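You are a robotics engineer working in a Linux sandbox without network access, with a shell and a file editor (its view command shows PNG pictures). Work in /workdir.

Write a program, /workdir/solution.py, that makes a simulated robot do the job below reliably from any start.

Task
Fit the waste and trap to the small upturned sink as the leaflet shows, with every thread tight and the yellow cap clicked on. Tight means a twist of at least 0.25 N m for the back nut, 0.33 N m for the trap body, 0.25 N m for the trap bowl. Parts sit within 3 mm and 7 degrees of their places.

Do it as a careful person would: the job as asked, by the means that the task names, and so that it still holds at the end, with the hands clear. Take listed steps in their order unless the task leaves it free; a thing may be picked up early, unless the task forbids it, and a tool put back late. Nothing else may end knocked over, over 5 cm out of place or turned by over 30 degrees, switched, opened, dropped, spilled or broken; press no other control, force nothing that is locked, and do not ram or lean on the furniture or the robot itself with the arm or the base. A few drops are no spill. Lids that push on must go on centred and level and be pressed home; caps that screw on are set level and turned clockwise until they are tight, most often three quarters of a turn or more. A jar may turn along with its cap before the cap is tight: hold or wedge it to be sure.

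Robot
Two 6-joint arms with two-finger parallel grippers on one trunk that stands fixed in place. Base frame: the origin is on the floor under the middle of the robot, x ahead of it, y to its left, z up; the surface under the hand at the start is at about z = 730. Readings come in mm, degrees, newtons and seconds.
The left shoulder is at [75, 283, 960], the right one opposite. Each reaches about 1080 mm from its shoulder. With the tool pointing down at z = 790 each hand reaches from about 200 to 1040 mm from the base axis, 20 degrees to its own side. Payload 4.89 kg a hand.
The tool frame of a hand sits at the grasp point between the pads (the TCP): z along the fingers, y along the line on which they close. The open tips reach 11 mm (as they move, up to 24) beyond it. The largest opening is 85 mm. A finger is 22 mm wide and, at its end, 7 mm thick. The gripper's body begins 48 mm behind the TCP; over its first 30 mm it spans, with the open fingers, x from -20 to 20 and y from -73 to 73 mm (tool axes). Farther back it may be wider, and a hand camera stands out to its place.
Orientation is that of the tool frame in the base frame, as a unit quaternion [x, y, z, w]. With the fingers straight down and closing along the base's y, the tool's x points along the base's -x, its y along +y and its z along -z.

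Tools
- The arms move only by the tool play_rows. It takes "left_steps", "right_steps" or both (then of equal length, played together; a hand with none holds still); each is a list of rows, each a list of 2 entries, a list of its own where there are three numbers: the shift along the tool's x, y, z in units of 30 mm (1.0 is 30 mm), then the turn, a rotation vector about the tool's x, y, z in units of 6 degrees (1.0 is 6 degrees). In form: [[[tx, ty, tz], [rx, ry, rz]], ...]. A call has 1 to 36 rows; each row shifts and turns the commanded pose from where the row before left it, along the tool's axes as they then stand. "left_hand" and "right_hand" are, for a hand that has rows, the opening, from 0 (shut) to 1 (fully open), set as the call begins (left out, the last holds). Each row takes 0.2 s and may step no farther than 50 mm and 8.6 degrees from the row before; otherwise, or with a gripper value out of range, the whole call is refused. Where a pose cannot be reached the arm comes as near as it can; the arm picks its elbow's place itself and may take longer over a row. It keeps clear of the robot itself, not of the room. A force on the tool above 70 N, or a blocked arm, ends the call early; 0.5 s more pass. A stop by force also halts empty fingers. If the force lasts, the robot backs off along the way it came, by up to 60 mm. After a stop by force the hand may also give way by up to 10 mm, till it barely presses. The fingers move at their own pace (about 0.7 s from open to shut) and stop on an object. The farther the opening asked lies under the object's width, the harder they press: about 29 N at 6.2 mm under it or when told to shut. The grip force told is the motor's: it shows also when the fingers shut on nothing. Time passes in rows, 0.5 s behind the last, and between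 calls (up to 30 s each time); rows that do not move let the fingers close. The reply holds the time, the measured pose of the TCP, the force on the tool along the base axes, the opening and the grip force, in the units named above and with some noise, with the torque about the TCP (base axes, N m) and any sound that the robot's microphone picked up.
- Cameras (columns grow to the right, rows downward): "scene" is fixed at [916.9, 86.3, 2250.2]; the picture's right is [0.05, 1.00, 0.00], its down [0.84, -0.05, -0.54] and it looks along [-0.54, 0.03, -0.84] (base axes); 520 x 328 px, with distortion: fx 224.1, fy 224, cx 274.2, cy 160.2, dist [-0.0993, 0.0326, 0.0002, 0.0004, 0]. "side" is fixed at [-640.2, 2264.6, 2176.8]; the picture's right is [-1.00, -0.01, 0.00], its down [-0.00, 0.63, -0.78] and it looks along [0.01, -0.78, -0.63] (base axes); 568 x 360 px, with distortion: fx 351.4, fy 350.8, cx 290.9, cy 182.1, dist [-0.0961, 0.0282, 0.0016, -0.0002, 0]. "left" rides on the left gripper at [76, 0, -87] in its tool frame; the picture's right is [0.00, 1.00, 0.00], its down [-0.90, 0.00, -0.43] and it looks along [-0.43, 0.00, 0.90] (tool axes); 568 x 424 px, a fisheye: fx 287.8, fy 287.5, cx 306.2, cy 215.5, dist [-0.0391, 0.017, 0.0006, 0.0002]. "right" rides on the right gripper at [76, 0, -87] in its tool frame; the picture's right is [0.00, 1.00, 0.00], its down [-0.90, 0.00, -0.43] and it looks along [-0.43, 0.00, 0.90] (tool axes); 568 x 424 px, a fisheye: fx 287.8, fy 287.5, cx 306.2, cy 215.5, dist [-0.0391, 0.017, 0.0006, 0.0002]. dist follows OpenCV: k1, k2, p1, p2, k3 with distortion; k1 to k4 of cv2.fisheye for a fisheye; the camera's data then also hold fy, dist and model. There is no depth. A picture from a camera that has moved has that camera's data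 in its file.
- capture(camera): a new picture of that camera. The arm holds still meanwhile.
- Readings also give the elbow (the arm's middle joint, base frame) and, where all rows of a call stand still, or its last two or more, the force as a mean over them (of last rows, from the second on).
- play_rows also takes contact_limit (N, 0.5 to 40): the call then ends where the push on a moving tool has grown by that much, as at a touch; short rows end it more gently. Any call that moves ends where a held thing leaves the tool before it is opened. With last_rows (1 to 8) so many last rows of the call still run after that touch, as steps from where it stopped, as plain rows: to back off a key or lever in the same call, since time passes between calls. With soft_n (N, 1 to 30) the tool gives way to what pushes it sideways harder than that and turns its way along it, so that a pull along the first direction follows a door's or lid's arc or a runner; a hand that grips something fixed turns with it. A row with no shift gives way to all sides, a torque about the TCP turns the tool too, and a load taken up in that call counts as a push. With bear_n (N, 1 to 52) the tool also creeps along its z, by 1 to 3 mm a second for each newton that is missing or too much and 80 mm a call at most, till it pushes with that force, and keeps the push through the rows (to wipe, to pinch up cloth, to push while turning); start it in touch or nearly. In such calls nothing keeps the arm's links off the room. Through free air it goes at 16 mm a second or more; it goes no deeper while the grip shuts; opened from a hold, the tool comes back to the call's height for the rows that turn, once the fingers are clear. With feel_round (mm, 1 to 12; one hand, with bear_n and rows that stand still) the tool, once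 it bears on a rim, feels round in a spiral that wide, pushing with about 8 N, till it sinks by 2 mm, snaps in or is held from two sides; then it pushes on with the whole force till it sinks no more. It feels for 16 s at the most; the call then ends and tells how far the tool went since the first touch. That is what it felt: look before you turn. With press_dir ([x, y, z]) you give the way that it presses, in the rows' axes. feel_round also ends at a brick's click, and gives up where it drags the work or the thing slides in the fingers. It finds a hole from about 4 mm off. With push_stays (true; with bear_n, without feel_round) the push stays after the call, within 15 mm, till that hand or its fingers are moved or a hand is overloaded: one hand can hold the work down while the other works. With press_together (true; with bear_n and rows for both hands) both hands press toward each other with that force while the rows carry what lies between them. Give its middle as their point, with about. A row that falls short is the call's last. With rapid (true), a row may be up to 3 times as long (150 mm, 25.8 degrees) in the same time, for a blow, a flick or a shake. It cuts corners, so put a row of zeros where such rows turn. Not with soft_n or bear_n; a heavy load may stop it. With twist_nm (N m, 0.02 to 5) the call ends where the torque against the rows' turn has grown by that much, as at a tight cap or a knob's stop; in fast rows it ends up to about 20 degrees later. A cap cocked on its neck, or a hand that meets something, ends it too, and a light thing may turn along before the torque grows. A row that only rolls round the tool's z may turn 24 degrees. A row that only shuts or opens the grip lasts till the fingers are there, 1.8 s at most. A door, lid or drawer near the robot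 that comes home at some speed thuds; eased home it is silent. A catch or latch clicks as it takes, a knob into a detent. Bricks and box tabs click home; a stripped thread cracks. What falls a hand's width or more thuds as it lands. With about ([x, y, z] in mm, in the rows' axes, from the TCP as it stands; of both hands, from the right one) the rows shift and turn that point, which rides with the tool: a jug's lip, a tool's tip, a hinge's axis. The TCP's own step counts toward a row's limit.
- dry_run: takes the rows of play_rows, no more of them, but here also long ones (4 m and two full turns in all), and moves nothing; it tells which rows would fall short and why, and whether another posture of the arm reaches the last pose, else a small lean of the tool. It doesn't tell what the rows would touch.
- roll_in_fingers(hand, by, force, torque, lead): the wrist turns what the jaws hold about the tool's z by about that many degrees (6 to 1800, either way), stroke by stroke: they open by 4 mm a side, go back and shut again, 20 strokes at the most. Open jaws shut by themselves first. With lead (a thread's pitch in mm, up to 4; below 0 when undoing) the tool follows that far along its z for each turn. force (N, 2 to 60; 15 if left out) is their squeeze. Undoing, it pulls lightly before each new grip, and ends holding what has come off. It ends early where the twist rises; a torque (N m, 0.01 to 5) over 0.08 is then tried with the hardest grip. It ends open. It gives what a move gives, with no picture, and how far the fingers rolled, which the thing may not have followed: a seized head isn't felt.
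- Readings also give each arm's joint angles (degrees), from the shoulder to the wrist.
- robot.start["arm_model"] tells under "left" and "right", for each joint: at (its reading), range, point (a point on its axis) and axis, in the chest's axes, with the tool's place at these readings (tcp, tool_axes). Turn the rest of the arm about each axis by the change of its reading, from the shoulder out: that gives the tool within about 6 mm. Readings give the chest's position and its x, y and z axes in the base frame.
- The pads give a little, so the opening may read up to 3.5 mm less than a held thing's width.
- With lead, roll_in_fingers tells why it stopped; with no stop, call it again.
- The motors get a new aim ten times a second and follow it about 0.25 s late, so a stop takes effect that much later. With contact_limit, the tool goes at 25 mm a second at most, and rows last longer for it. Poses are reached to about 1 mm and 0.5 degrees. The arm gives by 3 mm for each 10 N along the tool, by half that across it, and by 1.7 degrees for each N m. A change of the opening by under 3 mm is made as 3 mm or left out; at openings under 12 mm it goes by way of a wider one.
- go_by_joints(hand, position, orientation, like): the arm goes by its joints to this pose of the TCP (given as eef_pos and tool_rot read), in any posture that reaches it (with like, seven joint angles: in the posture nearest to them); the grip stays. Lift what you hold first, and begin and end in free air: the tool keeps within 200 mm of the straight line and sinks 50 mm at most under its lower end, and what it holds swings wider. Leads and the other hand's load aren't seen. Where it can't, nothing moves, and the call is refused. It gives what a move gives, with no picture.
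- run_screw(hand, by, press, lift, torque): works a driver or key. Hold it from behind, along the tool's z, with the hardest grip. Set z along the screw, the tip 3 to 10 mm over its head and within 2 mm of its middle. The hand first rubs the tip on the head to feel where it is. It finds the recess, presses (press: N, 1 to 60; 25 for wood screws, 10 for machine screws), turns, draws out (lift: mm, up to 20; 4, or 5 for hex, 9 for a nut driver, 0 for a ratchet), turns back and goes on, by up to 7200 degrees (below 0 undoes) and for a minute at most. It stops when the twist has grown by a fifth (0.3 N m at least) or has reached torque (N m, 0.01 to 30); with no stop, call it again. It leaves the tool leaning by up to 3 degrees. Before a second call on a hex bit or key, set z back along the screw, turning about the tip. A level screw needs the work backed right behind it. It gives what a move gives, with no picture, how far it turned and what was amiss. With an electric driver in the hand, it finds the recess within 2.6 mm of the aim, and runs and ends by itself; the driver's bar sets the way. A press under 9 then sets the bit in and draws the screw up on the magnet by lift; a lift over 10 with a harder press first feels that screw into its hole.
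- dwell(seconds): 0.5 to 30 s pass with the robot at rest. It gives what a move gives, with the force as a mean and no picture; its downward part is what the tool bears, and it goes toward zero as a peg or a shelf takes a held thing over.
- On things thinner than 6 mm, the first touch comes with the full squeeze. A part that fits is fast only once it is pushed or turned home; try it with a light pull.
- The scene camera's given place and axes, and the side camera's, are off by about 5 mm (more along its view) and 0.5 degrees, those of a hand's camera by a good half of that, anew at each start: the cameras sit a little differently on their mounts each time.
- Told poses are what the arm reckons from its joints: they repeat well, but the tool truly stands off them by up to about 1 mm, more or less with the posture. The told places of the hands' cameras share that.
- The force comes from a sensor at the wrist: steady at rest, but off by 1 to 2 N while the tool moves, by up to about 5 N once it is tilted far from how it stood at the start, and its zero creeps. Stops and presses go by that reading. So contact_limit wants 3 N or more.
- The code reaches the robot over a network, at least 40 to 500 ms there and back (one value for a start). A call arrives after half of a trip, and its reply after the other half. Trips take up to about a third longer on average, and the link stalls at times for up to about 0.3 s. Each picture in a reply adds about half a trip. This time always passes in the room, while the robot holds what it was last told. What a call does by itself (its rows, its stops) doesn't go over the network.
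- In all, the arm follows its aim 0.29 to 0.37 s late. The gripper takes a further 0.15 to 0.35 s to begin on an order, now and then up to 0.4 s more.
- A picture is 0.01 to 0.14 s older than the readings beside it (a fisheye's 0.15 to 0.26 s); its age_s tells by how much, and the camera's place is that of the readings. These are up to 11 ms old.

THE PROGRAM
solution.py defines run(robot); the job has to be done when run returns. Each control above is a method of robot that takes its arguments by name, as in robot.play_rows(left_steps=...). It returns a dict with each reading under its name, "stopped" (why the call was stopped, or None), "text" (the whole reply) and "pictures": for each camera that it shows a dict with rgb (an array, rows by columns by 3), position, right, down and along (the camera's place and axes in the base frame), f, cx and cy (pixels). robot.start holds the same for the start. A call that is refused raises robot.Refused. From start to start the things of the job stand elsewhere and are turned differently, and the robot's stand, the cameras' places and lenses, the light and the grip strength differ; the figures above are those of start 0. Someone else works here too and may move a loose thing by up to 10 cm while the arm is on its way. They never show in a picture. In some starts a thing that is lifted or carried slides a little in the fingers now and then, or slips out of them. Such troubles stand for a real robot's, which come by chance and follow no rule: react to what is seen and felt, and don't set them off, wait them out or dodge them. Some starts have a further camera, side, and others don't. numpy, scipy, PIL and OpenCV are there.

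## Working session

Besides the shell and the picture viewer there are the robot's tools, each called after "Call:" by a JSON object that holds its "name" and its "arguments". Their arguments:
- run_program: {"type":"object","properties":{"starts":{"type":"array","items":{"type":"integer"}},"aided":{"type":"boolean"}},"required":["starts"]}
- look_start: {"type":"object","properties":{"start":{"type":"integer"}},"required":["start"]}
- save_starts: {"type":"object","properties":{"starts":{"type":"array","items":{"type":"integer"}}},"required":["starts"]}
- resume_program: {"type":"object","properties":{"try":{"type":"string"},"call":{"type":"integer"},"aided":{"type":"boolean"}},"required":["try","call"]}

Start 0 reads:
time_s: 0.0
left_eef_pos: [697.9, 354.9, 1053.2]
left_tool_rot: [0.0, 1.0, 0.0, 0.0]
left_ft_force: [0.0, 0.0, 0.0]
left_ft_torque: [0.0, 0.0, 0.0]
left_grip_width: 85.1
left_grasp_force: 0.1
left_joint angles: [-6.2, 19.3, 0.0, 80.3, 99.6, 90.0, -6.2]
left_elbow: [201.0, 428.0, 1361.1]
right_eef_pos: [543.3, -295.9, 1095.9]
right_tool_rot: [0.0, 1.0, 0.0, 0.0]
right_ft_force: [0.0, 0.0, 0.0]
right_ft_torque: [0.0, 0.0, 0.0]
right_grip_width: 85.1
right_grasp_force: 0.0
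right_joint angles: [-1.2, -1.1, 0.0, 98.0, 96.8, 90.0, -1.1]
right_elbow: [51.8, -413.1, 1385.1]
chest position: [0.1, -0.0, 959.9]
chest axes: [[1.0, 0.0, 0.0], [0.0, 1.0, 0.0], [0.0, 0.0, 1.0]]
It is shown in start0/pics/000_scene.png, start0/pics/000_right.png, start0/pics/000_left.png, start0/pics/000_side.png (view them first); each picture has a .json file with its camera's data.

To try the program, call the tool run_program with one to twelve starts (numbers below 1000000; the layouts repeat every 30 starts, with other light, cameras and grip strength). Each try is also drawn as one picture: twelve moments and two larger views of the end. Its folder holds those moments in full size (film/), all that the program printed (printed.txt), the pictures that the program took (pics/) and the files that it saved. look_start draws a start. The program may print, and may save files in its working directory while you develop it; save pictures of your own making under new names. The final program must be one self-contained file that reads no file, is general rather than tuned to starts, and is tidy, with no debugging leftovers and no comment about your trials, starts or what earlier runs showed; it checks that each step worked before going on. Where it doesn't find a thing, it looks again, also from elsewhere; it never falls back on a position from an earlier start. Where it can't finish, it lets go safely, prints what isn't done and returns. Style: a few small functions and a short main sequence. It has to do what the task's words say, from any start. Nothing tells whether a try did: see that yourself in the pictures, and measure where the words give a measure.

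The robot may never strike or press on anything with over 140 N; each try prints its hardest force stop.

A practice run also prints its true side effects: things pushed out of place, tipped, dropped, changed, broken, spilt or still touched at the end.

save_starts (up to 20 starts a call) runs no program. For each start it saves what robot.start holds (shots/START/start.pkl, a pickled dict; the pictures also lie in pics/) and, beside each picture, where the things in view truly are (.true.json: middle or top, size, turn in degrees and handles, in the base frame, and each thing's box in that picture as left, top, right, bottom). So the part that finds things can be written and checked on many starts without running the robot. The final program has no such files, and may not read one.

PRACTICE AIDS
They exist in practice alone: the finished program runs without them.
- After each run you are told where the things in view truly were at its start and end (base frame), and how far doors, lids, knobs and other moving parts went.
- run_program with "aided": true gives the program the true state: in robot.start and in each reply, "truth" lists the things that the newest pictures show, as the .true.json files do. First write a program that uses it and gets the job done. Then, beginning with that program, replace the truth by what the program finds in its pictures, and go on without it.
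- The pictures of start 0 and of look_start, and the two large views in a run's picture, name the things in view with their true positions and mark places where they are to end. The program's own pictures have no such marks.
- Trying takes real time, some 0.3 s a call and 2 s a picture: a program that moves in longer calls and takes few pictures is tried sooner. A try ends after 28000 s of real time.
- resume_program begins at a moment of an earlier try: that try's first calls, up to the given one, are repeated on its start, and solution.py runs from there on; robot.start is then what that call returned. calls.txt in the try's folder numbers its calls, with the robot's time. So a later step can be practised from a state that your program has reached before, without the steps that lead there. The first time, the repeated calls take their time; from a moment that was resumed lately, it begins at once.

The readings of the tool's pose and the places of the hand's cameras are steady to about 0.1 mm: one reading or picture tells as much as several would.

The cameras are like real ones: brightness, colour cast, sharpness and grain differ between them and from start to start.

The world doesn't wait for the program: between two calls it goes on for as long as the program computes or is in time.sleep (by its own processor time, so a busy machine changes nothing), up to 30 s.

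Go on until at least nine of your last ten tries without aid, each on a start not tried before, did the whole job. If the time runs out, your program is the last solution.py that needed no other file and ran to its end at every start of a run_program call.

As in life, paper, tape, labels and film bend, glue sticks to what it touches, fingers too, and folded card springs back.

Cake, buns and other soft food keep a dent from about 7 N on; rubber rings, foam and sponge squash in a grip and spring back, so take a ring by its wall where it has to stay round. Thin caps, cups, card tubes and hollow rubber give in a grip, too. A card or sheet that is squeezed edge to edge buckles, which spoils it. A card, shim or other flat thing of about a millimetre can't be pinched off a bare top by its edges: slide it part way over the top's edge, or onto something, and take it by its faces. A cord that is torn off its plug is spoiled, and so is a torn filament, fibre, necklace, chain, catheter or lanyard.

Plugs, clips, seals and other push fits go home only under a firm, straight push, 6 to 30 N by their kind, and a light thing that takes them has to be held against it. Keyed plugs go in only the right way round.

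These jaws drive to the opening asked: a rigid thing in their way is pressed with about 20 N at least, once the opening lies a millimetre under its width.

```bash
cd /workdir; ls -laR . | head -50; cat start0/pics/*.json; nproc; free -g; python3 -c "import cv2,scipy,numpy,sys;print(cv2.__version__,scipy.__version__,numpy.__version__,sys.version)"
```

```text
.:
total 16
drwxr-xr-x  4 agent agent 4096 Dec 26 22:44 .
drwxr-xr-x 22 root  root  4096 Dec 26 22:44 ..
drwxr-xr-x  2 agent agent 4096 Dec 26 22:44 pics
drwxr-xr-x  3 agent agent 4096 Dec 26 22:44 start0

./pics:
total 8
drwxr-xr-x 2 agent agent 4096 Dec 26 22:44 .
drwxr-xr-x 4 agent agent 4096 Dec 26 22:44 ..

./start0:
total 12
drwxr-xr-x 3 agent agent 4096 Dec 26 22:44 .
drwxr-xr-x 4 agent agent 4096 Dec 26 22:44 ..
drwxr-xr-x 2 agent agent 4096 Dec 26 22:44 pics

./start0/pics:
total 1220
drwxr-xr-x 2 agent agent   4096 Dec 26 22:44 .
drwxr-xr-x 3 agent agent   4096 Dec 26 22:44 ..
-rw-r--r-- 1 agent agent    268 Jan  1  1970 000_left.json
-rw-r--r-- 1 agent agent 348067 Jan  1  1970 000_left.png
-rw-r--r-- 1 agent agent    267 Jan  1  1970 000_right.json
-rw-r--r-- 1 agent agent 310397 Jan  1  1970 000_right.png
-rw-r--r-- 1 agent agent    272 Jan  1  1970 000_scene.json
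-rw-r--r-- 1 agent agent 255403 Jan  1  1970 000_scene.png
-rw-r--r-- 1 agent agent    275 Jan  1  1970 000_side.json
-rw-r--r-- 1 agent agent 304859 Jan  1  1970 000_side.png
{"position": [621.4, 354.5, 1139.8], "right": [0.0007, 1.0, 0.0006], "down": [0.9032, -0.0009, 0.4292], "along": [0.4292, 0.0003, -0.9032], "f": 287.8, "cx": 306.2, "cy": 215.5, "fy": 287.5, "dist": [-0.0391, 0.017, 0.0006, 0.0002], "model": "fisheye", "age_s": 0.198}{"position": [467.9, -295.1, 1182.5], "right": [0.0009, 1.0, 0.0011], "down": [0.9033, -0.0012, 0.429], "along": [0.429, 0.0006, -0.9033], "f": 287.8, "cx": 306.2, "cy": 215.5, "fy": 287.5, "dist": [-0.0391, 0.017, 0.0006, 0.0002], "model": "fisheye", "age_s": 0.234}{"position": [916.9, 86.3, 2250.2], "right": [0.0548, 0.9985, 0.0], "down": [0.8394, -0.0461, -0.5415], "along": [-0.5407, 0.0297, -0.8407], "f": 224.1, "cx": 274.2, "cy": 160.2, "fy": 224.0, "dist": [-0.0993, 0.0326, 0.0002, 0.0004, 0], "model": "radial", "age_s": 0.031}{"position": [-640.2, 2264.6, 2176.8], "right": [-1.0, -0.0076, 0.0], "down": [-0.0048, 0.6304, -0.7763], "along": [0.0059, -0.7763, -0.6304], "f": 351.4, "cx": 290.9, "cy": 182.1, "fy": 350.8, "dist": [-0.0961, 0.0282, 0.0016, -0.0002, 0], "model": "radial", "age_s": 0.022}2
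               total        used        free      shared  buff/cache   available
Mem:               3           0           3           0           0           3
Swap:              0           0           0
4.12.0 1.16.1 2.3.5 3.13.15 (main, Aug  5 2026, 12:25:43) [GCC 15.3.0]
```

View /workdir/start0/pics/000_scene.png

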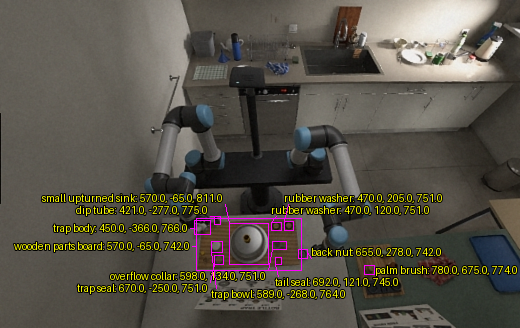

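View /workdir/start0/pics/000_right.png

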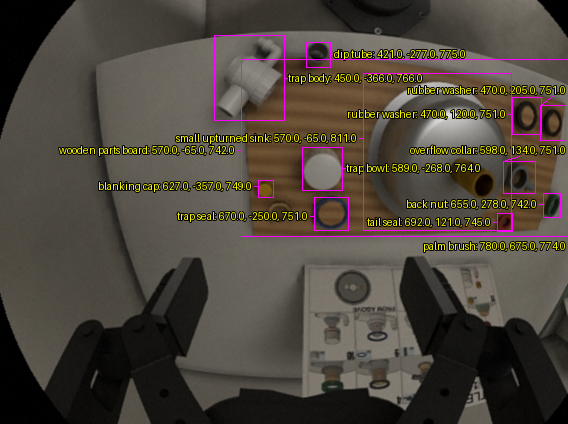

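View /workdir/start0/pics/000_left.png

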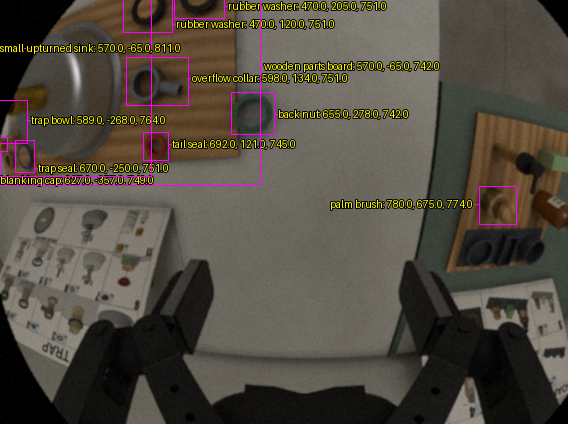

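View /workdir/start0/pics/000_side.png

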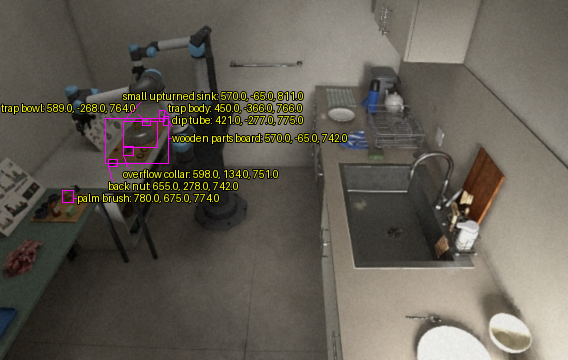

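Call:
{"name": "save_starts", "arguments": {"starts": [0,1,2,3,4,5,6,7,8,9,10,11,12,13,14,15,16,17,18,19]}}

```text
shots/0: start.pkl, pics/000_scene.true.json, pics/000_right.true.json, pics/000_left.true.json, pics/000_side.true.json
shots/1: start.pkl, pics/000_scene.true.json, pics/000_right.true.json, pics/000_left.true.json, pics/000_side.true.json
shots/2: start.pkl, pics/000_scene.true.json, pics/000_right.true.json, pics/000_left.true.json, pics/000_side.true.json
shots/3: start.pkl, pics/000_scene.true.json, pics/000_right.true.json, pics/000_left.true.json, pics/000_side.true.json
shots/4: start.pkl, pics/000_scene.true.json, pics/000_right.true.json, pics/000_left.true.json, pics/000_side.true.json
shots/5: start.pkl, pics/000_scene.true.json, pics/000_right.true.json, pics/000_left.true.json, pics/000_side.true.json
shots/6: start.pkl, pics/000_scene.true.json, pics/000_right.true.json, pics/000_left.true.json, pics/000_side.true.json
shots/7: start.pkl, pics/000_scene.true.json, pics/000_right.true.json, pics/000_left.true.json, pics/000_side.true.json
shots/8: start.pkl, pics/000_scene.true.json, pics/000_right.true.json, pics/000_left.true.json, pics/000_side.true.json
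shots/9: start.pkl, pics/000_scene.true.json, pics/000_right.true.json, pics/000_left.true.json, pics/000_side.true.json
shots/10: start.pkl, pics/000_scene.true.json, pics/000_right.true.json, pics/000_left.true.json, pics/000_side.true.json
shots/11: start.pkl, pics/000_scene.true.json, pics/000_right.true.json, pics/000_left.true.json, pics/000_side.true.json
shots/12: start.pkl, pics/000_scene.true.json, pics/000_right.true.json, pics/000_left.true.json, pics/000_side.true.json
shots/13: start.pkl, pics/000_scene.true.json, pics/000_right.true.json, pics/000_left.true.json, pics/000_side.true.json
shots/14: start.pkl, pics/000_scene.true.json, pics/000_right.true.json, pics/000_left.true.json, pics/000_side.true.json
shots/15: start.pkl, pics/000_scene.true.json, pics/000_right.true.json, pics/000_left.true.json, pics/000_side.true.json
shots/16: start.pkl, pics/000_scene.true.json, pics/000_right.true.json, pics/000_left.true.json, pics/000_side.true.json
shots/17: start.pkl, pics/000_scene.true.json, pics/000_right.true.json, pics/000_left.true.json, pics/000_side.true.json
shots/18: start.pkl, pics/000_scene.true.json, pics/000_right.true.json, pics/000_left.true.json, pics/000_side.true.json
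shots/19: start.pkl, pics/000_scene.true.json, pics/000_right.true.json, pics/000_left.true.json, pics/000_side.true.json
```

Call:
{"name": "look_start", "arguments": {"start": 1}}

```text
time_s: 0.0
left_eef_pos: [650.5, 432.2, 1084.6]
left_tool_rot: [0.0, 1.0, 0.0, 0.0]
left_ft_force: [0.0, 0.0, 0.0]
left_ft_torque: [0.0, 0.0, 0.0]
left_grip_width: 85.3
left_grasp_force: 0.1
left_joint angles: [-14.3, 11.8, 0.0, 85.5, 97.2, 90.0, -14.3]
left_elbow: [146.0, 434.9, 1376.0]
right_eef_pos: [551.2, -100.9, 1094.9]
right_tool_rot: [0.0, 1.0, 0.001, 0.001]
right_ft_force: [0.0, 0.0, 0.0]
right_ft_torque: [0.0, 0.0, 0.0]
right_grip_width: 85.3
right_grasp_force: 0.1
right_joint angles: [19.7, 10.8, 0.0, 85.1, 96.0, 89.9, 19.7]
right_elbow: [132.9, -386.1, 1376.8]
chest position: [-0.1, -0.1, 960.0]
chest axes: [[1.0, 0.0004, 0.0], [-0.0004, 1.0, 0.0], [0.0, 0.0, 1.0]]
pictures: runs/002_start1/pics/000_scene.png, runs/002_start1/pics/000_right.png, runs/002_start1/pics/000_left.png, runs/002_start1/pics/000_side.png
```

```bash
cd /workdir; ls -R shots/0 runs; cat shots/0/pics/000_right.true.json; echo; cat shots/0/pics/000_left.true.json; echo; cat shots/0/pics/000_scene.true.json; python3 -c "
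import pickle
d=pickle.load(open('shots/0/start.pkl','rb'))
for k,v in d.items():
    if k=='pictures':
        for c,p in v.items(): print(c,{a:(b.shape if a=='rgb' else b) for a,b in p.items()})
    else: print(k,repr(v))
"
```

```text
runs:
002_start1

runs/002_start1:
pics

runs/002_start1/pics:
000_left.json
000_left.png
000_right.json
000_right.png
000_scene.json
000_scene.png
000_side.json
000_side.png

shots/0:
pics
start.pkl

shots/0/pics:
000_left.json
000_left.png
000_left.true.json
000_right.json
000_right.png
000_right.true.json
000_scene.json
000_scene.png
000_scene.true.json
000_side.json
000_side.png
000_side.true.json
{"time_s": 0.0, "things": [{"name": "rubber washer", "centre": [470.0, 120.0, 751.0], "size": [57.0, 57.0, 5.0], "yaw": -90.0, "tilt": 0, "foot_top_z": [749.0, 754.0], "box": [512, 97, 541, 134]}, {"name": "overflow collar", "centre": [598.0, 134.0, 751.0], "size": [84.0, 53.0, 22.0], "yaw": 71.0, "tilt": 0, "foot_top_z": [740.0, 762.0], "box": [503, 161, 535, 193]}, {"name": "rubber washer", "centre": [470.0, 205.0, 751.0], "size": [57.0, 57.0, 5.0], "yaw": -90.0, "tilt": 0, "foot_top_z": [749.0, 754.0], "box": [540, 105, 565, 140]}, {"name": "tail seal", "centre": [692.0, 121.0, 745.0], "size": [38.0, 38.0, 11.0], "yaw": -24.0, "tilt": 0, "foot_top_z": [740.0, 751.0], "box": [497, 213, 512, 231]}, {"name": "dip tube", "centre": [421.0, -277.0, 775.0], "size": [27.0, 27.0, 70.0], "yaw": -121.0, "tilt": 0, "foot_top_z": [740.0, 810.0], "box": [306, 42, 330, 67]}, {"name": "trap seal", "centre": [670.0, -250.0, 751.0], "size": [57.0, 57.0, 5.0], "yaw": -90.0, "tilt": 0, "foot_top_z": [749.0, 754.0], "box": [314, 197, 348, 230]}, {"name": "back nut", "centre": [655.0, 278.0, 742.0], "size": [55.0, 55.0, 14.0], "yaw": 21.0, "tilt": 12, "foot_top_z":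 [728.0, 756.0], "box": [543, 193, 560, 217]}, {"name": "trap body", "centre": [450.0, -366.0, 766.0], "size": [131.0, 55.0, 66.0], "yaw": -36.0, "tilt": 90, "foot_top_z": [715.0, 817.0], "box": [214, 35, 284, 120]}, {"name": "trap bowl", "centre": [589.0, -268.0, 764.0], "size": [56.0, 56.0, 48.0], "yaw": 178.0, "tilt": 0, "foot_top_z": [740.0, 788.0], "box": [302, 147, 342, 190]}, {"name": "blanking cap", "centre": [627.0, -357.0, 749.0], "size": [22.0, 22.0, 18.0], "yaw": 175.0, "tilt": 0, "foot_top_z": [740.0, 758.0], "box": [258, 180, 273, 197]}, {"name": "small upturned sink", "centre": [570.0, -65.0, 811.0], "size": [251.0, 251.0, 142.0], "yaw": -90.0, "tilt": 0, "foot_top_z": [740.0, 882.0], "box": [363, 73, 511, 230]}, {"name": "wooden parts board", "centre": [570.0, -65.0, 742.0], "size": [640.0, 300.0, 24.0], "yaw": -90.0, "tilt": 0, "foot_top_z": [730.0, 754.0], "box": [241, 59, 577, 236]}, {"name": "palm brush", "centre": [780.0, 675.0, 774.0], "size": [49.0, 49.0, 68.0], "yaw": 90.0, "tilt": 0, "foot_top_z": [740.0, 808.0], "box": [600, 235, 621, 260]}]}
{"time_s": 0.0, "things": [{"name": "rubber washer", "centre": [470.0, 120.0, 751.0], "size": [57.0, 57.0, 5.0], "yaw": -90.0, "tilt": 0, "foot_top_z": [749.0, 754.0], "box": [123, -16, 172, 32]}, {"name": "overflow collar", "centre": [598.0, 134.0, 751.0], "size": [84.0, 53.0, 22.0], "yaw": 71.0, "tilt": 0, "foot_top_z": [740.0, 762.0], "box": [126, 57, 188, 105]}, {"name": "rubber washer", "centre": [470.0, 205.0, 751.0], "size": [57.0, 57.0, 5.0], "yaw": -90.0, "tilt": 0, "foot_top_z": [749.0, 754.0], "box": [174, -27, 224, 18]}, {"name": "tail seal", "centre": [692.0, 121.0, 745.0], "size": [38.0, 38.0, 11.0], "yaw": -24.0, "tilt": 0, "foot_top_z": [740.0, 751.0], "box": [143, 132, 168, 160]}, {"name":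 "dip tube", "centre": [421.0, -277.0, 775.0], "size": [27.0, 27.0, 70.0], "yaw": -121.0, "tilt": 0, "foot_top_z": [740.0, 810.0]}, {"name": "trap seal", "centre": [670.0, -250.0, 751.0], "size": [57.0, 57.0, 5.0], "yaw": -90.0, "tilt": 0, "foot_top_z": [749.0, 754.0], "box": [15, 140, 34, 172]}, {"name": "back nut", "centre": [655.0, 278.0, 742.0], "size": [55.0, 55.0, 14.0], "yaw": 21.0, "tilt": 12, "foot_top_z": [728.0, 756.0], "box": [231, 92, 274, 134]}, {"name": "trap body", "centre": [450.0, -366.0, 766.0], "size": [131.0, 55.0, 66.0], "yaw": -36.0, "tilt": 90, "foot_top_z": [715.0, 817.0]}, {"name": "trap bowl", "centre": [589.0, -268.0, 764.0], "size": [56.0, 56.0, 48.0], "yaw": 178.0, "tilt": 0, "foot_top_z": [740.0, 788.0], "box": [-7, 100, 27, 143]}, {"name": "blanking cap", "centre": [627.0, -357.0, 749.0], "size": [22.0, 22.0, 18.0], "yaw": 175.0, "tilt": 0, "foot_top_z": [740.0, 758.0], "box": [-5, 137, 7, 151]}, {"name": "small upturned sink", "centre": [570.0, -65.0, 811.0], "size": [251.0, 251.0, 142.0], "yaw": -90.0, "tilt": 0, "foot_top_z": [740.0, 882.0], "box": [-9, -9, 151, 176]}, {"name": "wooden parts board", "centre": [570.0, -65.0, 742.0], "size": [640.0, 300.0, 24.0], "yaw": -90.0, "tilt": 0, "foot_top_z": [730.0, 754.0], "box": [-13, -39, 260, 185]}, {"name": "palm brush", "centre": [780.0, 675.0, 774.0], "size": [49.0, 49.0, 68.0], "yaw": 90.0, "tilt": 0, "foot_top_z": [740.0, 808.0], "box": [479, 186, 516, 224]}]}
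{"time_s": 0.0, "things": [{"name": "rubber washer", "centre": [470.0, 120.0, 751.0], "size": [57.0, 57.0, 5.0], "yaw": -90.0, "tilt": 0, "foot_top_z": [749.0, 754.0], "box": [271, 222, 281, 230]}, {"name": "overflow collar", "centre": [598.0, 134.0, 751.0], "size": [84.0, 53.0, 22.0], "yaw": 71.0, "tilt": 0, "foot_top_z": [740.0, 762.0], "box": [272, 241, 286, 249]}, {"name": "rubber washer", "centre": [470.0, 205.0, 751.0], "size": [57.0, 57.0, 5.0], "yaw": -90.0, "tilt": 0, "foot_top_z": [749.0, 754.0], "box": [284, 221, 293, 230]}, {"name": "tail seal", "centre": [692.0, 121.0, 745.0], "size": [38.0, 38.0, 11.0], "yaw": -24.0, "tilt": 0, "foot_top_z": [740.0, 751.0], "box": [275, 257, 281, 264]}, {"name": "dip tube", "centre": [421.0, -277.0, 775.0], "size": [27.0, 27.0, 70.0], "yaw": -121.0, "tilt": 0, "foot_top_z": [740.0, 810.0], "box": [214, 216, 220, 224]}, {"name": "trap seal", "centre": [670.0, -250.0, 751.0], "size": [57.0, 57.0, 5.0], "yaw": -90.0, "tilt": 0, "foot_top_z": [749.0, 754.0], "box": [214, 255, 223, 264]}, {"name": "back nut", "centre": [655.0, 278.0, 742.0], "size": [55.0, 55.0, 14.0], "yaw": 21.0, "tilt": 12, "foot_top_z": [728.0, 756.0], "box": [298, 249, 307, 258]}, {"name": "trap body", "centre": [450.0, -366.0, 766.0], "size": [131.0, 55.0, 66.0], "yaw": -36.0, "tilt": 90, "foot_top_z": [715.0, 817.0], "box": [194, 220, 210, 234]}, {"name": "trap bowl", "centre": [589.0, -268.0, 764.0], "size": [56.0, 56.0, 48.0], "yaw": 178.0, "tilt": 0, "foot_top_z": [740.0, 788.0], "box": [211, 241, 222, 252]}, {"name": "blanking cap", "centre": [627.0, -357.0, 749.0], "size": [22.0, 22.0, 18.0], "yaw": 175.0, "tilt": 0, "foot_top_z": [740.0, 758.0]}, {"name": "small upturned sink", "centre": [570.0, -65.0, 811.0], "size": [251.0, 251.0, 142.0], "yaw": -90.0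, "tilt": 0, "foot_top_z": [740.0, 882.0], "box": [229, 223, 268, 264]}, {"name": "wooden parts board", "centre": [570.0, -65.0, 742.0], "size": [640.0, 300.0, 24.0], "yaw": -90.0, "tilt": 0, "foot_top_z": [730.0, 754.0], "box": [196, 218, 301, 270]}, {"name": "palm brush", "centre": [780.0, 675.0, 774.0], "size": [49.0, 49.0, 68.0], "yaw": 90.0, "tilt": 0, "foot_top_z": [740.0, 808.0], "box": [364, 265, 374, 274]}]}stopped None
text 'time_s: 0.0\nleft_eef_pos: [697.9, 354.9, 1053.2]\nleft_tool_rot: [0.0, 1.0, 0.0, 0.0]\nleft_ft_force: [0.0, 0.0, 0.0]\nleft_ft_torque: [0.0, 0.0, 0.0]\nleft_grip_width: 85.1\nleft_grasp_force: 0.1\nleft_joint angles: [-6.2, 19.3, 0.0, 80.3, 99.6, 90.0, -6.2]\nleft_elbow: [201.0, 428.0, 1361.1]\nright_eef_pos: [543.3, -295.9, 1095.9]\nright_tool_rot: [0.0, 1.0, 0.0, 0.0]\nright_ft_force: [0.0, 0.0, 0.0]\nright_ft_torque: [0.0, 0.0, 0.0]\nright_grip_width: 85.1\nright_grasp_force: 0.0\nright_joint angles: [-1.2, -1.1, 0.0, 98.0, 96.8, 90.0, -1.1]\nright_elbow: [51.8, -413.1, 1385.1]\nchest position: [0.1, -0.0, 959.9]\nchest axes: [[1.0, 0.0, 0.0], [0.0, 1.0, 0.0], [0.0, 0.0, 1.0]]'
time_s 0.0
left_eef_pos [697.9, 354.9, 1053.2]
left_tool_rot [0.0, 1.0, 0.0, 0.0]
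left_ft_force [0.0, 0.0, 0.0]
left_ft_torque [0.0, 0.0, 0.0]
left_grip_width 85.1
left_grasp_force 0.1
left_joint angles [-6.2, 19.3, 0.0, 80.3, 99.6, 90.0, -6.2]
left_elbow [201.0, 428.0, 1361.1]
right_eef_pos [543.3, -295.9, 1095.9]
right_tool_rot [0.0, 1.0, 0.0, 0.0]
right_ft_force [0.0, 0.0, 0.0]
right_ft_torque [0.0, 0.0, 0.0]
right_grip_width 85.1
right_grasp_force 0.0
right_joint angles [-1.2, -1.1, 0.0, 98.0, 96.8, 90.0, -1.1]
right_elbow [51.8, -413.1, 1385.1]
chest position [0.1, -0.0, 959.9]
chest axes [[1.0, 0.0, 0.0], [0.0, 1.0, 0.0], [0.0, 0.0, 1.0]]
scene {'position': array([ 916.9,   86.3, 2250.2]), 'right': array([0.0548, 0.9985, 0.    ]), 'down': array([ 0.8394, -0.0461, -0.5415]), 'along': array([-0.5407,  0.0297, -0.8407]), 'f': 224.1, 'cx': 274.2, 'cy': 160.2, 'fy': 224.0, 'dist': array([-0.0993,  0.0326,  0.0002,  0.0004,  0.    ]), 'model': 'radial', 'age_s': 0.031, 'rgb': (328, 520, 3)}
right {'position': array([ 467.9, -295.1, 1182.5]), 'right': array([9.0e-04, 1.0e+00, 1.1e-03]), 'down': array([ 0.9033, -0.0012,  0.429 ]), 'along': array([ 4.290e-01,  6.000e-04, -9.033e-01]), 'f': 287.8, 'cx': 306.2, 'cy': 215.5, 'fy': 287.5, 'dist': array([-0.0391,  0.017 ,  0.0006,  0.0002]), 'model': 'fisheye', 'age_s': 0.234, 'rgb': (424, 568, 3)}
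left {'position': array([ 621.4,  354.5, 1139.8]), 'right': array([7.e-04, 1.e+00, 6.e-04]), 'down': array([ 9.032e-01, -9.000e-04,  4.292e-01]), 'along': array([ 4.292e-01,  3.000e-04, -9.032e-01]), 'f': 287.8, 'cx': 306.2, 'cy': 215.5, 'fy': 287.5, 'dist': array([-0.0391,  0.017 ,  0.0006,  0.0002]), 'model': 'fisheye', 'age_s': 0.198, 'rgb': (424, 568, 3)}
side {'position': array([-640.2, 2264.6, 2176.8]), 'right': array([-1.    , -0.0076,  0.    ]), 'down': array([-0.0048,  0.6304, -0.7763]), 'along': array([ 0.0059, -0.7763, -0.6304]), 'f': 351.4, 'cx': 290.9, 'cy': 182.1, 'fy': 350.8, 'dist': array([-0.0961,  0.0282,  0.0016, -0.0002,  0.    ]), 'model': 'radial', 'age_s': 0.022, 'rgb': (360, 568, 3)}
arm_model {'left': {'at': [-6.22, 19.34, 0.0, 80.3, 99.59, 89.99, -6.23], 'range': [[-170.0, 170.0], [-95.0, 112.0], [0.0, 0.0], [2.0, 164.0], [-66.0, 273.0], [-170.0, 170.0], [-175.0, 175.0]], 'point': [[60.0, 420.0, 0.0], [75.0, 282.8, 0.0], [75.0, 282.8, 0.0], [200.7, 428.3, 401.0], [584.9, 470.2, 335.4], [598.6, 343.9, 335.4], [698.0, 354.7, 235.3]], 'axis': [[0.0, 0.0, -1.0], [-0.1083, 0.9941, 0.0], [0.0, 0.0, 0.0], [-0.1083, 0.9941, 0.0], [0.1083, -0.9941, 0.0], [0.9941, 0.1083, -0.0008], [0.0008, 0.0002, 1.0]], 'slides': [False, False, False, False, False, False, False], 'tcp': [697.8, 354.7, 93.2], 'tool_axes': [[-1.0, 0.0003, 0.0008], [0.0003, 1.0, -0.0002], [-0.0008, -0.0002, -1.0]]}, 'right': {'at': [-1.17, -1.14, 0.0, 98.01, 96.82, 90.0, -1.14], 'range': [[-170.0, 170.0], [-95.0, 112.0], [0.0, 0.0], [2.0, 164.0], [-66.0, 273.0], [-170.0, 170.0], [-175.0, 175.0]], 'point': [[60.0, -420.0, 0.0], [62.8, -282.0, 0.0], [62.8, -282.0, 0.0], [51.7, -412.8, 424.9], [440.8, -420.8, 378.0], [443.4, -293.8, 378.0], [543.3, -295.8, 278.0]], 'axis': [[0.0, 0.0, 1.0], [0.0203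, 0.9998, 0.0], [0.0, 0.0, 0.0], [0.0203, 0.9998, 0.0], [-0.0203, -0.9998, 0.0], [-0.9998, 0.0203, 0.0007], [-0.0007, 0.0, -1.0]], 'slides': [False, False, False, False, False, False, False], 'tcp': [543.2, -295.8, 135.9], 'tool_axes': [[-1.0, 0.0005, 0.0007], [0.0005, 1.0, 0.0], [-0.0007, 0.0, -1.0]]}}
```

View /workdir/runs/002_start1/pics/000_right.png

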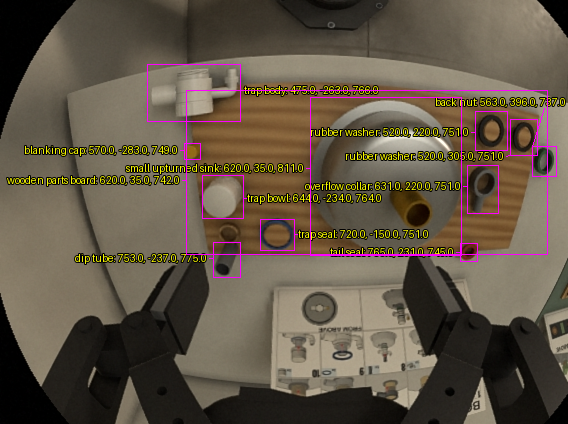

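Call:
{"name": "save_starts", "arguments": {"starts": [20,21,22,23,24,25,26,27,28,29]}}

```text
shots/20: start.pkl, pics/000_scene.true.json, pics/000_right.true.json, pics/000_left.true.json, pics/000_side.true.json
shots/21: start.pkl, pics/000_scene.true.json, pics/000_right.true.json, pics/000_left.true.json, pics/000_side.true.json
shots/22: start.pkl, pics/000_scene.true.json, pics/000_right.true.json, pics/000_left.true.json, pics/000_side.true.json
shots/23: start.pkl, pics/000_scene.true.json, pics/000_right.true.json, pics/000_left.true.json, pics/000_side.true.json
shots/24: start.pkl, pics/000_scene.true.json, pics/000_right.true.json, pics/000_left.true.json, pics/000_side.true.json
shots/25: start.pkl, pics/000_scene.true.json, pics/000_right.true.json, pics/000_left.true.json, pics/000_side.true.json
shots/26: start.pkl, pics/000_scene.true.json, pics/000_right.true.json, pics/000_left.true.json, pics/000_side.true.json
shots/27: start.pkl, pics/000_scene.true.json, pics/000_right.true.json, pics/000_left.true.json, pics/000_side.true.json
shots/28: start.pkl, pics/000_scene.true.json, pics/000_right.true.json, pics/000_left.true.json, pics/000_side.true.json
shots/29: start.pkl, pics/000_scene.true.json, pics/000_right.true.json, pics/000_left.true.json, pics/000_side.true.json
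```

```bash
cd /workdir; cat > tab.py <<'E'
import json,pickle,glob
for s in range(30):
    T={}
    for f in glob.glob(f'shots/{s}/pics/*.true.json'):
        for t in json.load(open(f))['things']:
            T[(t['name'],tuple(t['centre']))]=t
    d=pickle.load(open(f'shots/{s}/start.pkl','rb'))
    print('==',s,'L',d['left_eef_pos'],'R',d['right_eef_pos'],d['chest position'],[k for k in ('scene','side','left','right') if k in d], list(d.keys()) if s==0 else '')
    for k in sorted(T):
        t=T[k]; print('  ',t['name'].ljust(22),t['centre'],t['size'],t['yaw'],t['tilt'],t['foot_top_z'], {a:b for a,b in t.items() if a not in('name','centre','size','yaw','tilt','foot_top_z','box')} or '')
E
python3 tab.py > tab.txt; head -130 tab.txt
```

```text
== 0 L [697.9, 354.9, 1053.2] R [543.3, -295.9, 1095.9] [0.1, -0.0, 959.9] [] ['stopped', 'text', 'time_s', 'left_eef_pos', 'left_tool_rot', 'left_ft_force', 'left_ft_torque', 'left_grip_width', 'left_grasp_force', 'left_joint angles', 'left_elbow', 'right_eef_pos', 'right_tool_rot', 'right_ft_force', 'right_ft_torque', 'right_grip_width', 'right_grasp_force', 'right_joint angles', 'right_elbow', 'chest position', 'chest axes', 'pictures', 'arm_model']
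   back nut               [655.0, 278.0, 742.0] [55.0, 55.0, 14.0] 21.0 12 [728.0, 756.0] 
   blanking cap           [627.0, -357.0, 749.0] [22.0, 22.0, 18.0] 175.0 0 [740.0, 758.0] 
   dip tube               [421.0, -277.0, 775.0] [27.0, 27.0, 70.0] -121.0 0 [740.0, 810.0] 
   overflow collar        [598.0, 134.0, 751.0] [84.0, 53.0, 22.0] 71.0 0 [740.0, 762.0] 
   palm brush             [780.0, 675.0, 774.0] [49.0, 49.0, 68.0] 90.0 0 [740.0, 808.0] 
   rubber washer          [470.0, 120.0, 751.0] [57.0, 57.0, 5.0] -90.0 0 [749.0, 754.0] 
   rubber washer          [470.0, 205.0, 751.0] [57.0, 57.0, 5.0] -90.0 0 [749.0, 754.0] 
   small upturned sink    [570.0, -65.0, 811.0] [251.0, 251.0, 142.0] -90.0 0 [740.0, 882.0] 
   tail seal              [692.0, 121.0, 745.0] [38.0, 38.0, 11.0] -24.0 0 [740.0, 751.0] 
   trap body              [450.0, -366.0, 766.0] [131.0, 55.0, 66.0] -36.0 90 [715.0, 817.0] 
   trap bowl              [589.0, -268.0, 764.0] [56.0, 56.0, 48.0] 178.0 0 [740.0, 788.0] 
   trap seal              [670.0, -250.0, 751.0] [57.0, 57.0, 5.0] -90.0 0 [749.0, 754.0] 
   wooden parts board     [570.0, -65.0, 742.0] [640.0, 300.0, 24.0] -90.0 0 [730.0, 754.0] 
== 1 L [650.5, 432.2, 1084.6] R [551.2, -100.9, 1094.9] [-0.1, -0.1, 960.0] [] 
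   back nut               [563.0, 396.0, 737.0] [55.0, 55.0, 14.0] 13.0 0 [730.0, 744.0] 
   blanking cap           [570.0, -283.0, 749.0] [22.0, 22.0, 18.0] 148.0 0 [740.0, 758.0] 
   dip tube               [753.0, -237.0, 775.0] [27.0, 27.0, 70.0] -111.0 0 [740.0, 810.0] 
   overflow collar        [631.0, 220.0, 751.0] [84.0, 53.0, 22.0] 0.0 0 [740.0, 762.0] 
   rubber washer          [520.0, 220.0, 751.0] [57.0, 57.0, 5.0] -90.0 0 [749.0, 754.0] 
   rubber washer          [520.0, 305.0, 751.0] [57.0, 57.0, 5.0] -90.0 0 [749.0, 754.0] 
   small upturned sink    [620.0, 35.0, 811.0] [251.0, 251.0, 142.0] -90.0 0 [740.0, 882.0] 
   tail seal              [765.0, 231.0, 745.0] [38.0, 38.0, 11.0] 100.0 0 [740.0, 751.0] 
   trap body              [475.0, -263.0, 766.0] [131.0, 55.0, 66.0] -90.0 90 [718.0, 815.0] 
   trap bowl              [644.0, -234.0, 764.0] [56.0, 56.0, 48.0] 175.0 0 [740.0, 788.0] 
   trap seal              [720.0, -150.0, 751.0] [57.0, 57.0, 5.0] -90.0 0 [749.0, 754.0] 
   wooden parts board     [620.0, 35.0, 742.0] [640.0, 300.0, 24.0] -90.0 0 [730.0, 754.0] 
== 2 L [609.2, 278.4, 1096.8] R [659.6, -288.7, 1046.6] [-0.1, 0.0, 960.0] [] 
   back nut               [489.0, 283.0, 742.0] [55.0, 55.0, 14.0] -28.0 11 [728.0, 756.0] 
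   blanking cap           [511.0, -402.0, 739.0] [22.0, 22.0, 18.0] -90.0 0 [730.0, 748.0] 
   dip tube               [353.0, -436.0, 744.0] [27.0, 27.0, 70.0] -180.0 90 [726.0, 762.0] 
   overflow collar        [481.0, 120.0, 751.0] [84.0, 53.0, 22.0] 0.0 0 [740.0, 762.0] 
   rubber washer          [370.0, 120.0, 751.0] [57.0, 57.0, 5.0] -90.0 0 [749.0, 754.0] 
   rubber washer          [370.0, 205.0, 751.0] [57.0, 57.0, 5.0] -90.0 0 [749.0, 754.0] 
   small upturned sink    [470.0, -65.0, 811.0] [251.0, 251.0, 142.0] -90.0 0 [740.0, 882.0] 
   tail seal              [571.0, 120.0, 745.0] [38.0, 38.0, 11.0] -2.0 0 [740.0, 751.0] 
   trap body              [370.0, -289.0, 773.0] [131.0, 55.0, 66.0] -90.0 0 [740.0, 806.0] 
   trap bowl              [475.0, -250.0, 764.0] [56.0, 56.0, 48.0] -90.0 0 [740.0, 788.0] 
   trap seal              [570.0, -250.0, 751.0] [57.0, 57.0, 5.0] -90.0 0 [749.0, 754.0] 
   waste leaflet          [798.0, -100.0, 863.0] [420.0, 193.0, 265.0] -73.0 0 [730.0, 995.0] 
   wooden parts board     [470.0, -65.0, 742.0] [640.0, 300.0, 24.0] -90.0 0 [730.0, 754.0] 
== 3 L [664.6, 260.3, 1078.3] R [534.4, -170.2, 1084.1] [-0.0, -0.0, 960.0] [] 
   back nut               [633.0, 251.0, 747.0] [55.0, 55.0, 14.0] 26.0 0 [740.0, 754.0] 
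   blanking cap           [637.0, -384.0, 749.0] [22.0, 22.0, 18.0] -8.0 0 [740.0, 758.0] 
   dip tube               [752.0, -140.0, 754.0] [27.0, 27.0, 70.0] -20.0 72 [729.0, 780.0] 
   overflow collar        [591.0, 138.0, 751.0] [84.0, 53.0, 22.0] -88.0 0 [740.0, 762.0] 
   rubber washer          [470.0, 120.0, 751.0] [57.0, 57.0, 5.0] -90.0 0 [749.0, 754.0] 
   rubber washer          [470.0, 205.0, 751.0] [57.0, 57.0, 5.0] -90.0 0 [749.0, 754.0] 
   small upturned sink    [570.0, -65.0, 811.0] [251.0, 251.0, 142.0] -90.0 0 [740.0, 882.0] 
   tail seal              [661.0, 114.0, 745.0] [38.0, 38.0, 11.0] 43.0 0 [740.0, 751.0] 
   trap body              [457.0, -271.0, 767.0] [131.0, 55.0, 66.0] -180.0 90 [721.0, 813.0] 
   trap bowl              [571.0, -371.0, 764.0] [56.0, 56.0, 48.0] 11.0 0 [740.0, 788.0] 
   trap seal              [670.0, -250.0, 751.0] [57.0, 57.0, 5.0] -90.0 0 [749.0, 754.0] 
   waste leaflet          [876.0, -148.0, 863.0] [420.0, 193.0, 265.0] -94.0 0 [730.0, 995.0] 
   wooden parts board     [570.0, -65.0, 742.0] [640.0, 300.0, 24.0] -90.0 0 [730.0, 754.0] 
== 4 L [628.7, 500.6, 1053.2] R [548.2, -117.8, 1135.5] [-0.1, -0.2, 959.9] [] 
   back nut               [454.0, 341.0, 747.0] [55.0, 55.0, 14.0] 73.0 0 [740.0, 754.0] 
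   blanking cap           [467.0, -320.0, 739.0] [22.0, 22.0, 18.0] -170.0 0 [730.0, 748.0] 
   dip tube               [541.0, -279.0, 775.0] [27.0, 27.0, 70.0] -2.0 0 [740.0, 810.0] 
   overflow collar        [431.0, 220.0, 751.0] [84.0, 53.0, 22.0] 0.0 0 [740.0, 762.0] 
   palm brush             [630.0, 775.0, 774.0] [49.0, 49.0, 68.0] 90.0 0 [740.0, 808.0] 
   rubber washer          [320.0, 220.0, 751.0] [57.0, 57.0, 5.0] -90.0 0 [749.0, 754.0] 
   rubber washer          [320.0, 305.0, 751.0] [57.0, 57.0, 5.0] -90.0 0 [749.0, 754.0] 
   small upturned sink    [420.0, 35.0, 811.0] [251.0, 251.0, 142.0] -90.0 0 [740.0, 882.0] 
   tail seal              [528.0, 232.0, 745.0] [38.0, 38.0, 11.0] 86.0 0 [740.0, 751.0] 
   trap body              [400.0, -286.0, 766.0] [131.0, 55.0, 66.0] 102.0 89 [710.0, 822.0] 
   trap bowl              [262.0, -186.0, 762.0] [56.0, 56.0, 48.0] -13.0 20 [728.0, 797.0] 
   trap seal              [520.0, -150.0, 751.0] [57.0, 57.0, 5.0] -90.0 0 [749.0, 754.0] 
   waste leaflet          [747.0, 27.0, 863.0] [420.0, 193.0, 265.0] -106.0 0 [730.0, 995.0] 
   wooden parts board     [420.0, 35.0, 742.0] [640.0, 300.0, 24.0] -90.0 0 [730.0, 754.0] 
== 5 L [615.4, 316.7, 1128.8] R [508.6, -235.6, 1110.5] [-0.1, -0.1, 960.1] [] 
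   back nut               [533.0, 312.0, 745.0] [55.0, 55.0, 14.0] -14.0 18 [728.0, 762.0] 
   blanking cap           [534.0, -259.0, 749.0] [22.0, 22.0, 18.0] 96.0 0 [740.0, 758.0] 
   dip tube               [667.0, -293.0, 775.0] [27.0, 27.0, 70.0] 40.0 0 [740.0, 810.0] 
   overflow collar        [531.0, 170.0, 751.0] [84.0, 53.0, 22.0] 0.0 0 [740.0, 762.0] 
   rubber washer          [420.0, 170.0, 751.0] [57.0, 57.0, 5.0] -90.0 0 [749.0, 754.0] 
   rubber washer          [420.0, 255.0, 751.0] [57.0, 57.0, 5.0] -90.0 0 [749.0, 754.0] 
   small upturned sink    [520.0, -15.0, 811.0] [251.0, 251.0, 142.0] -90.0 0 [740.0, 882.0] 
   tail seal              [652.0, 171.0, 745.0] [38.0, 38.0, 11.0] -56.0 0 [740.0, 751.0] 
   trap body              [437.0, -367.0, 760.0] [131.0, 55.0, 66.0] 4.0 103 [708.0, 812.0] 
   trap bowl              [626.0, -369.0, 754.0] [56.0, 56.0, 48.0] 129.0 0 [730.0, 778.0] 
   trap seal              [620.0, -200.0, 751.0] [57.0, 57.0, 5.0] -90.0 0 [749.0, 754.0] 
   wooden parts board     [520.0, -15.0, 742.0] [640.0, 300.0, 24.0] -90.0 0 [730.0, 754.0] 
== 6 L [562.6, 359.7, 1091.4] R [548.2, -116.4, 1050.0] [-0.1, -0.1, 960.0] [] 
   back nut               [662.0, 350.0, 747.0] [55.0, 55.0, 14.0] 166.0 0 [740.0, 754.0] 
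   blanking cap           [643.0, -308.0, 739.0] [22.0, 22.0, 18.0] -36.0 0 [730.0, 748.0] 
   dip tube               [594.0, -280.0, 775.0] [27.0, 27.0, 70.0] 3.0 0 [740.0, 810.0] 
   overflow collar        [581.0, 220.0, 751.0] [84.0, 53.0, 22.0] 0.0 0 [740.0, 762.0] 
   rubber washer          [470.0, 220.0, 751.0] [57.0, 57.0, 5.0] -90.0 0 [749.0, 754.0] 
   rubber washer          [470.0, 305.0, 751.0] [57.0, 57.0, 5.0] -90.0 0 [749.0, 754.0] 
   small upturned sink    [570.0, 35.0, 811.0] [251.0, 251.0, 142.0] -90.0 0 [740.0, 882.0] 
   tail seal              [702.0, 259.0, 745.0] [38.0, 38.0, 11.0] 7.0 0 [740.0, 751.0] 
   trap body              [460.0, -188.0, 767.0] [131.0, 55.0, 66.0] -157.0 90 [721.0, 813.0] 
   trap bowl              [556.0, -170.0, 764.0] [56.0, 56.0, 48.0] 0.0 0 [740.0, 788.0] 
   trap seal              [670.0, -150.0, 751.0] [57.0, 57.0, 5.0] -90.0 0 [749.0, 754.0] 
   waste leaflet          [856.0, -25.0, 863.0] [420.0, 193.0, 265.0] -91.0 0 [730.0, 995.0] 
   wooden parts board     [570.0, 35.0, 742.0] [640.0, 300.0, 24.0] -90.0 0 [730.0, 754.0] 
== 7 L [484.7, 348.8, 1042.3] R [537.4, -158.2, 1099.4] [-0.1, 0.1, 960.0] [] 
   back nut               [515.0, 341.0, 747.0] [55.0, 55.0, 14.0] -13.0 0 [740.0, 754.0] 
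   blanking cap           [448.0, -323.0, 739.0] [22.0, 22.0, 18.0] 90.0 180 [730.0, 748.0] 
   dip tube               [656.0, -245.0, 744.0] [27.0, 27.0, 70.0] -97.0 90 [725.0, 763.0] 
   overflow collar        [484.0, 220.0, 751.0] [84.0, 53.0, 22.0] -159.0 0 [740.0, 762.0] 
   rubber washer          [370.0, 220.0, 751.0] [57.0, 57.0, 5.0] -90.0 0 [749.0, 754.0] 
   rubber washer          [370.0, 305.0, 751.0] [57.0, 57.0, 5.0] -90.0 0 [749.0, 754.0] 
   small upturned sink    [470.0, 35.0, 811.0] [251.0, 251.0, 142.0] -90.0 0 [740.0, 882.0] 
   tail seal              [616.0, 256.0, 745.0] [38.0, 38.0, 11.0] -115.0 0 [740.0, 751.0] 
   trap body              [347.0, -183.0, 767.0] [131.0, 55.0, 66.0] 61.0 90 [721.0, 813.0] 
   trap bowl              [475.0, -150.0, 764.0] [56.0, 56.0, 48.0] -90.0 0 [740.0, 788.0] 
   trap seal              [570.0, -150.0, 751.0] [57.0, 57.0, 5.0] -90.0 0 [749.0, 754.0] 
   waste leaflet          [778.0, 6.0, 863.0] [420.0, 193.0, 265.0] -89.0 0 [730.0, 995.0] 
   wooden parts board     [470.0, 35.0, 742.0] [640.0, 300.0, 24.0] -90.0 0 [730.0, 754.0] 
== 8 L [672.0, 414.1, 1074.5] R [537.8, -158.3, 1073.6] [0.1, -0.0, 960.0] [] 
   back nut               [639.0, 358.0, 746.0] [55.0, 55.0, 14.0] -176.0 20 [729.0, 763.0] 
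   blanking cap           [655.0, -205.0, 749.0] [22.0, 22.0, 18.0] -103.0 0 [740.0, 758.0] 
   dip tube               [710.0, -275.0, 775.0] [27.0, 27.0, 70.0] -23.0 0 [740.0, 810.0] 
   overflow collar        [625.0, 265.0, 751.0] [84.0, 53.0, 22.0] 164.0 0 [740.0, 762.0] 
   rubber washer          [520.0, 220.0, 751.0] [57.0, 57.0, 5.0] -90.0 0 [749.0, 754.0] 
   rubber washer          [520.0, 305.0, 751.0] [57.0, 57.0, 5.0] -90.0 0 [749.0, 754.0] 
   small upturned sink    [620.0, 35.0, 811.0] [251.0, 251.0, 142.0] -90.0 0 [740.0, 882.0] 
   tail seal              [739.0, 224.0, 745.0] [38.0, 38.0, 11.0] -113.0 0 [740.0, 751.0] 
   trap body              [455.0, -257.0, 763.0] [131.0, 55.0, 66.0] 69.0 77 [702.0, 824.0] 
   trap bowl              [650.0, -284.0, 764.0] [56.0, 56.0, 48.0] 2.0 0 [740.0, 788.0] 
   trap seal              [720.0, -150.0, 751.0] [57.0, 57.0, 5.0] -90.0 0 [749.0, 754.0] 
   wooden parts board     [620.0, 35.0, 742.0] [640.0, 300.0, 24.0] -90.0 0 [730.0, 754.0] 
== 9 L [577.9, 185.6, 1133.8] R [553.4, -243.6, 1121.4] [0.0, -0.1, 960.1] [] 
   back nut               [508.0, 245.0, 747.0] [55.0, 55.0, 14.0] -91.0 0 [740.0, 754.0] 
   blanking cap           [522.0, -409.0, 739.0] [22.0, 22.0, 18.0] -78.0 0 [730.0, 748.0] 
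   dip tube               [658.0, -113.0, 744.0] [27.0, 27.0, 70.0] -90.0 90 [730.0, 757.0] 
   overflow collar        [522.0, 153.0, 751.0] [84.0, 53.0, 22.0] 114.0 0 [740.0, 762.0] 
   rubber washer          [370.0, 120.0, 751.0] [57.0, 57.0, 5.0] -90.0 0 [749.0, 754.0] 
```

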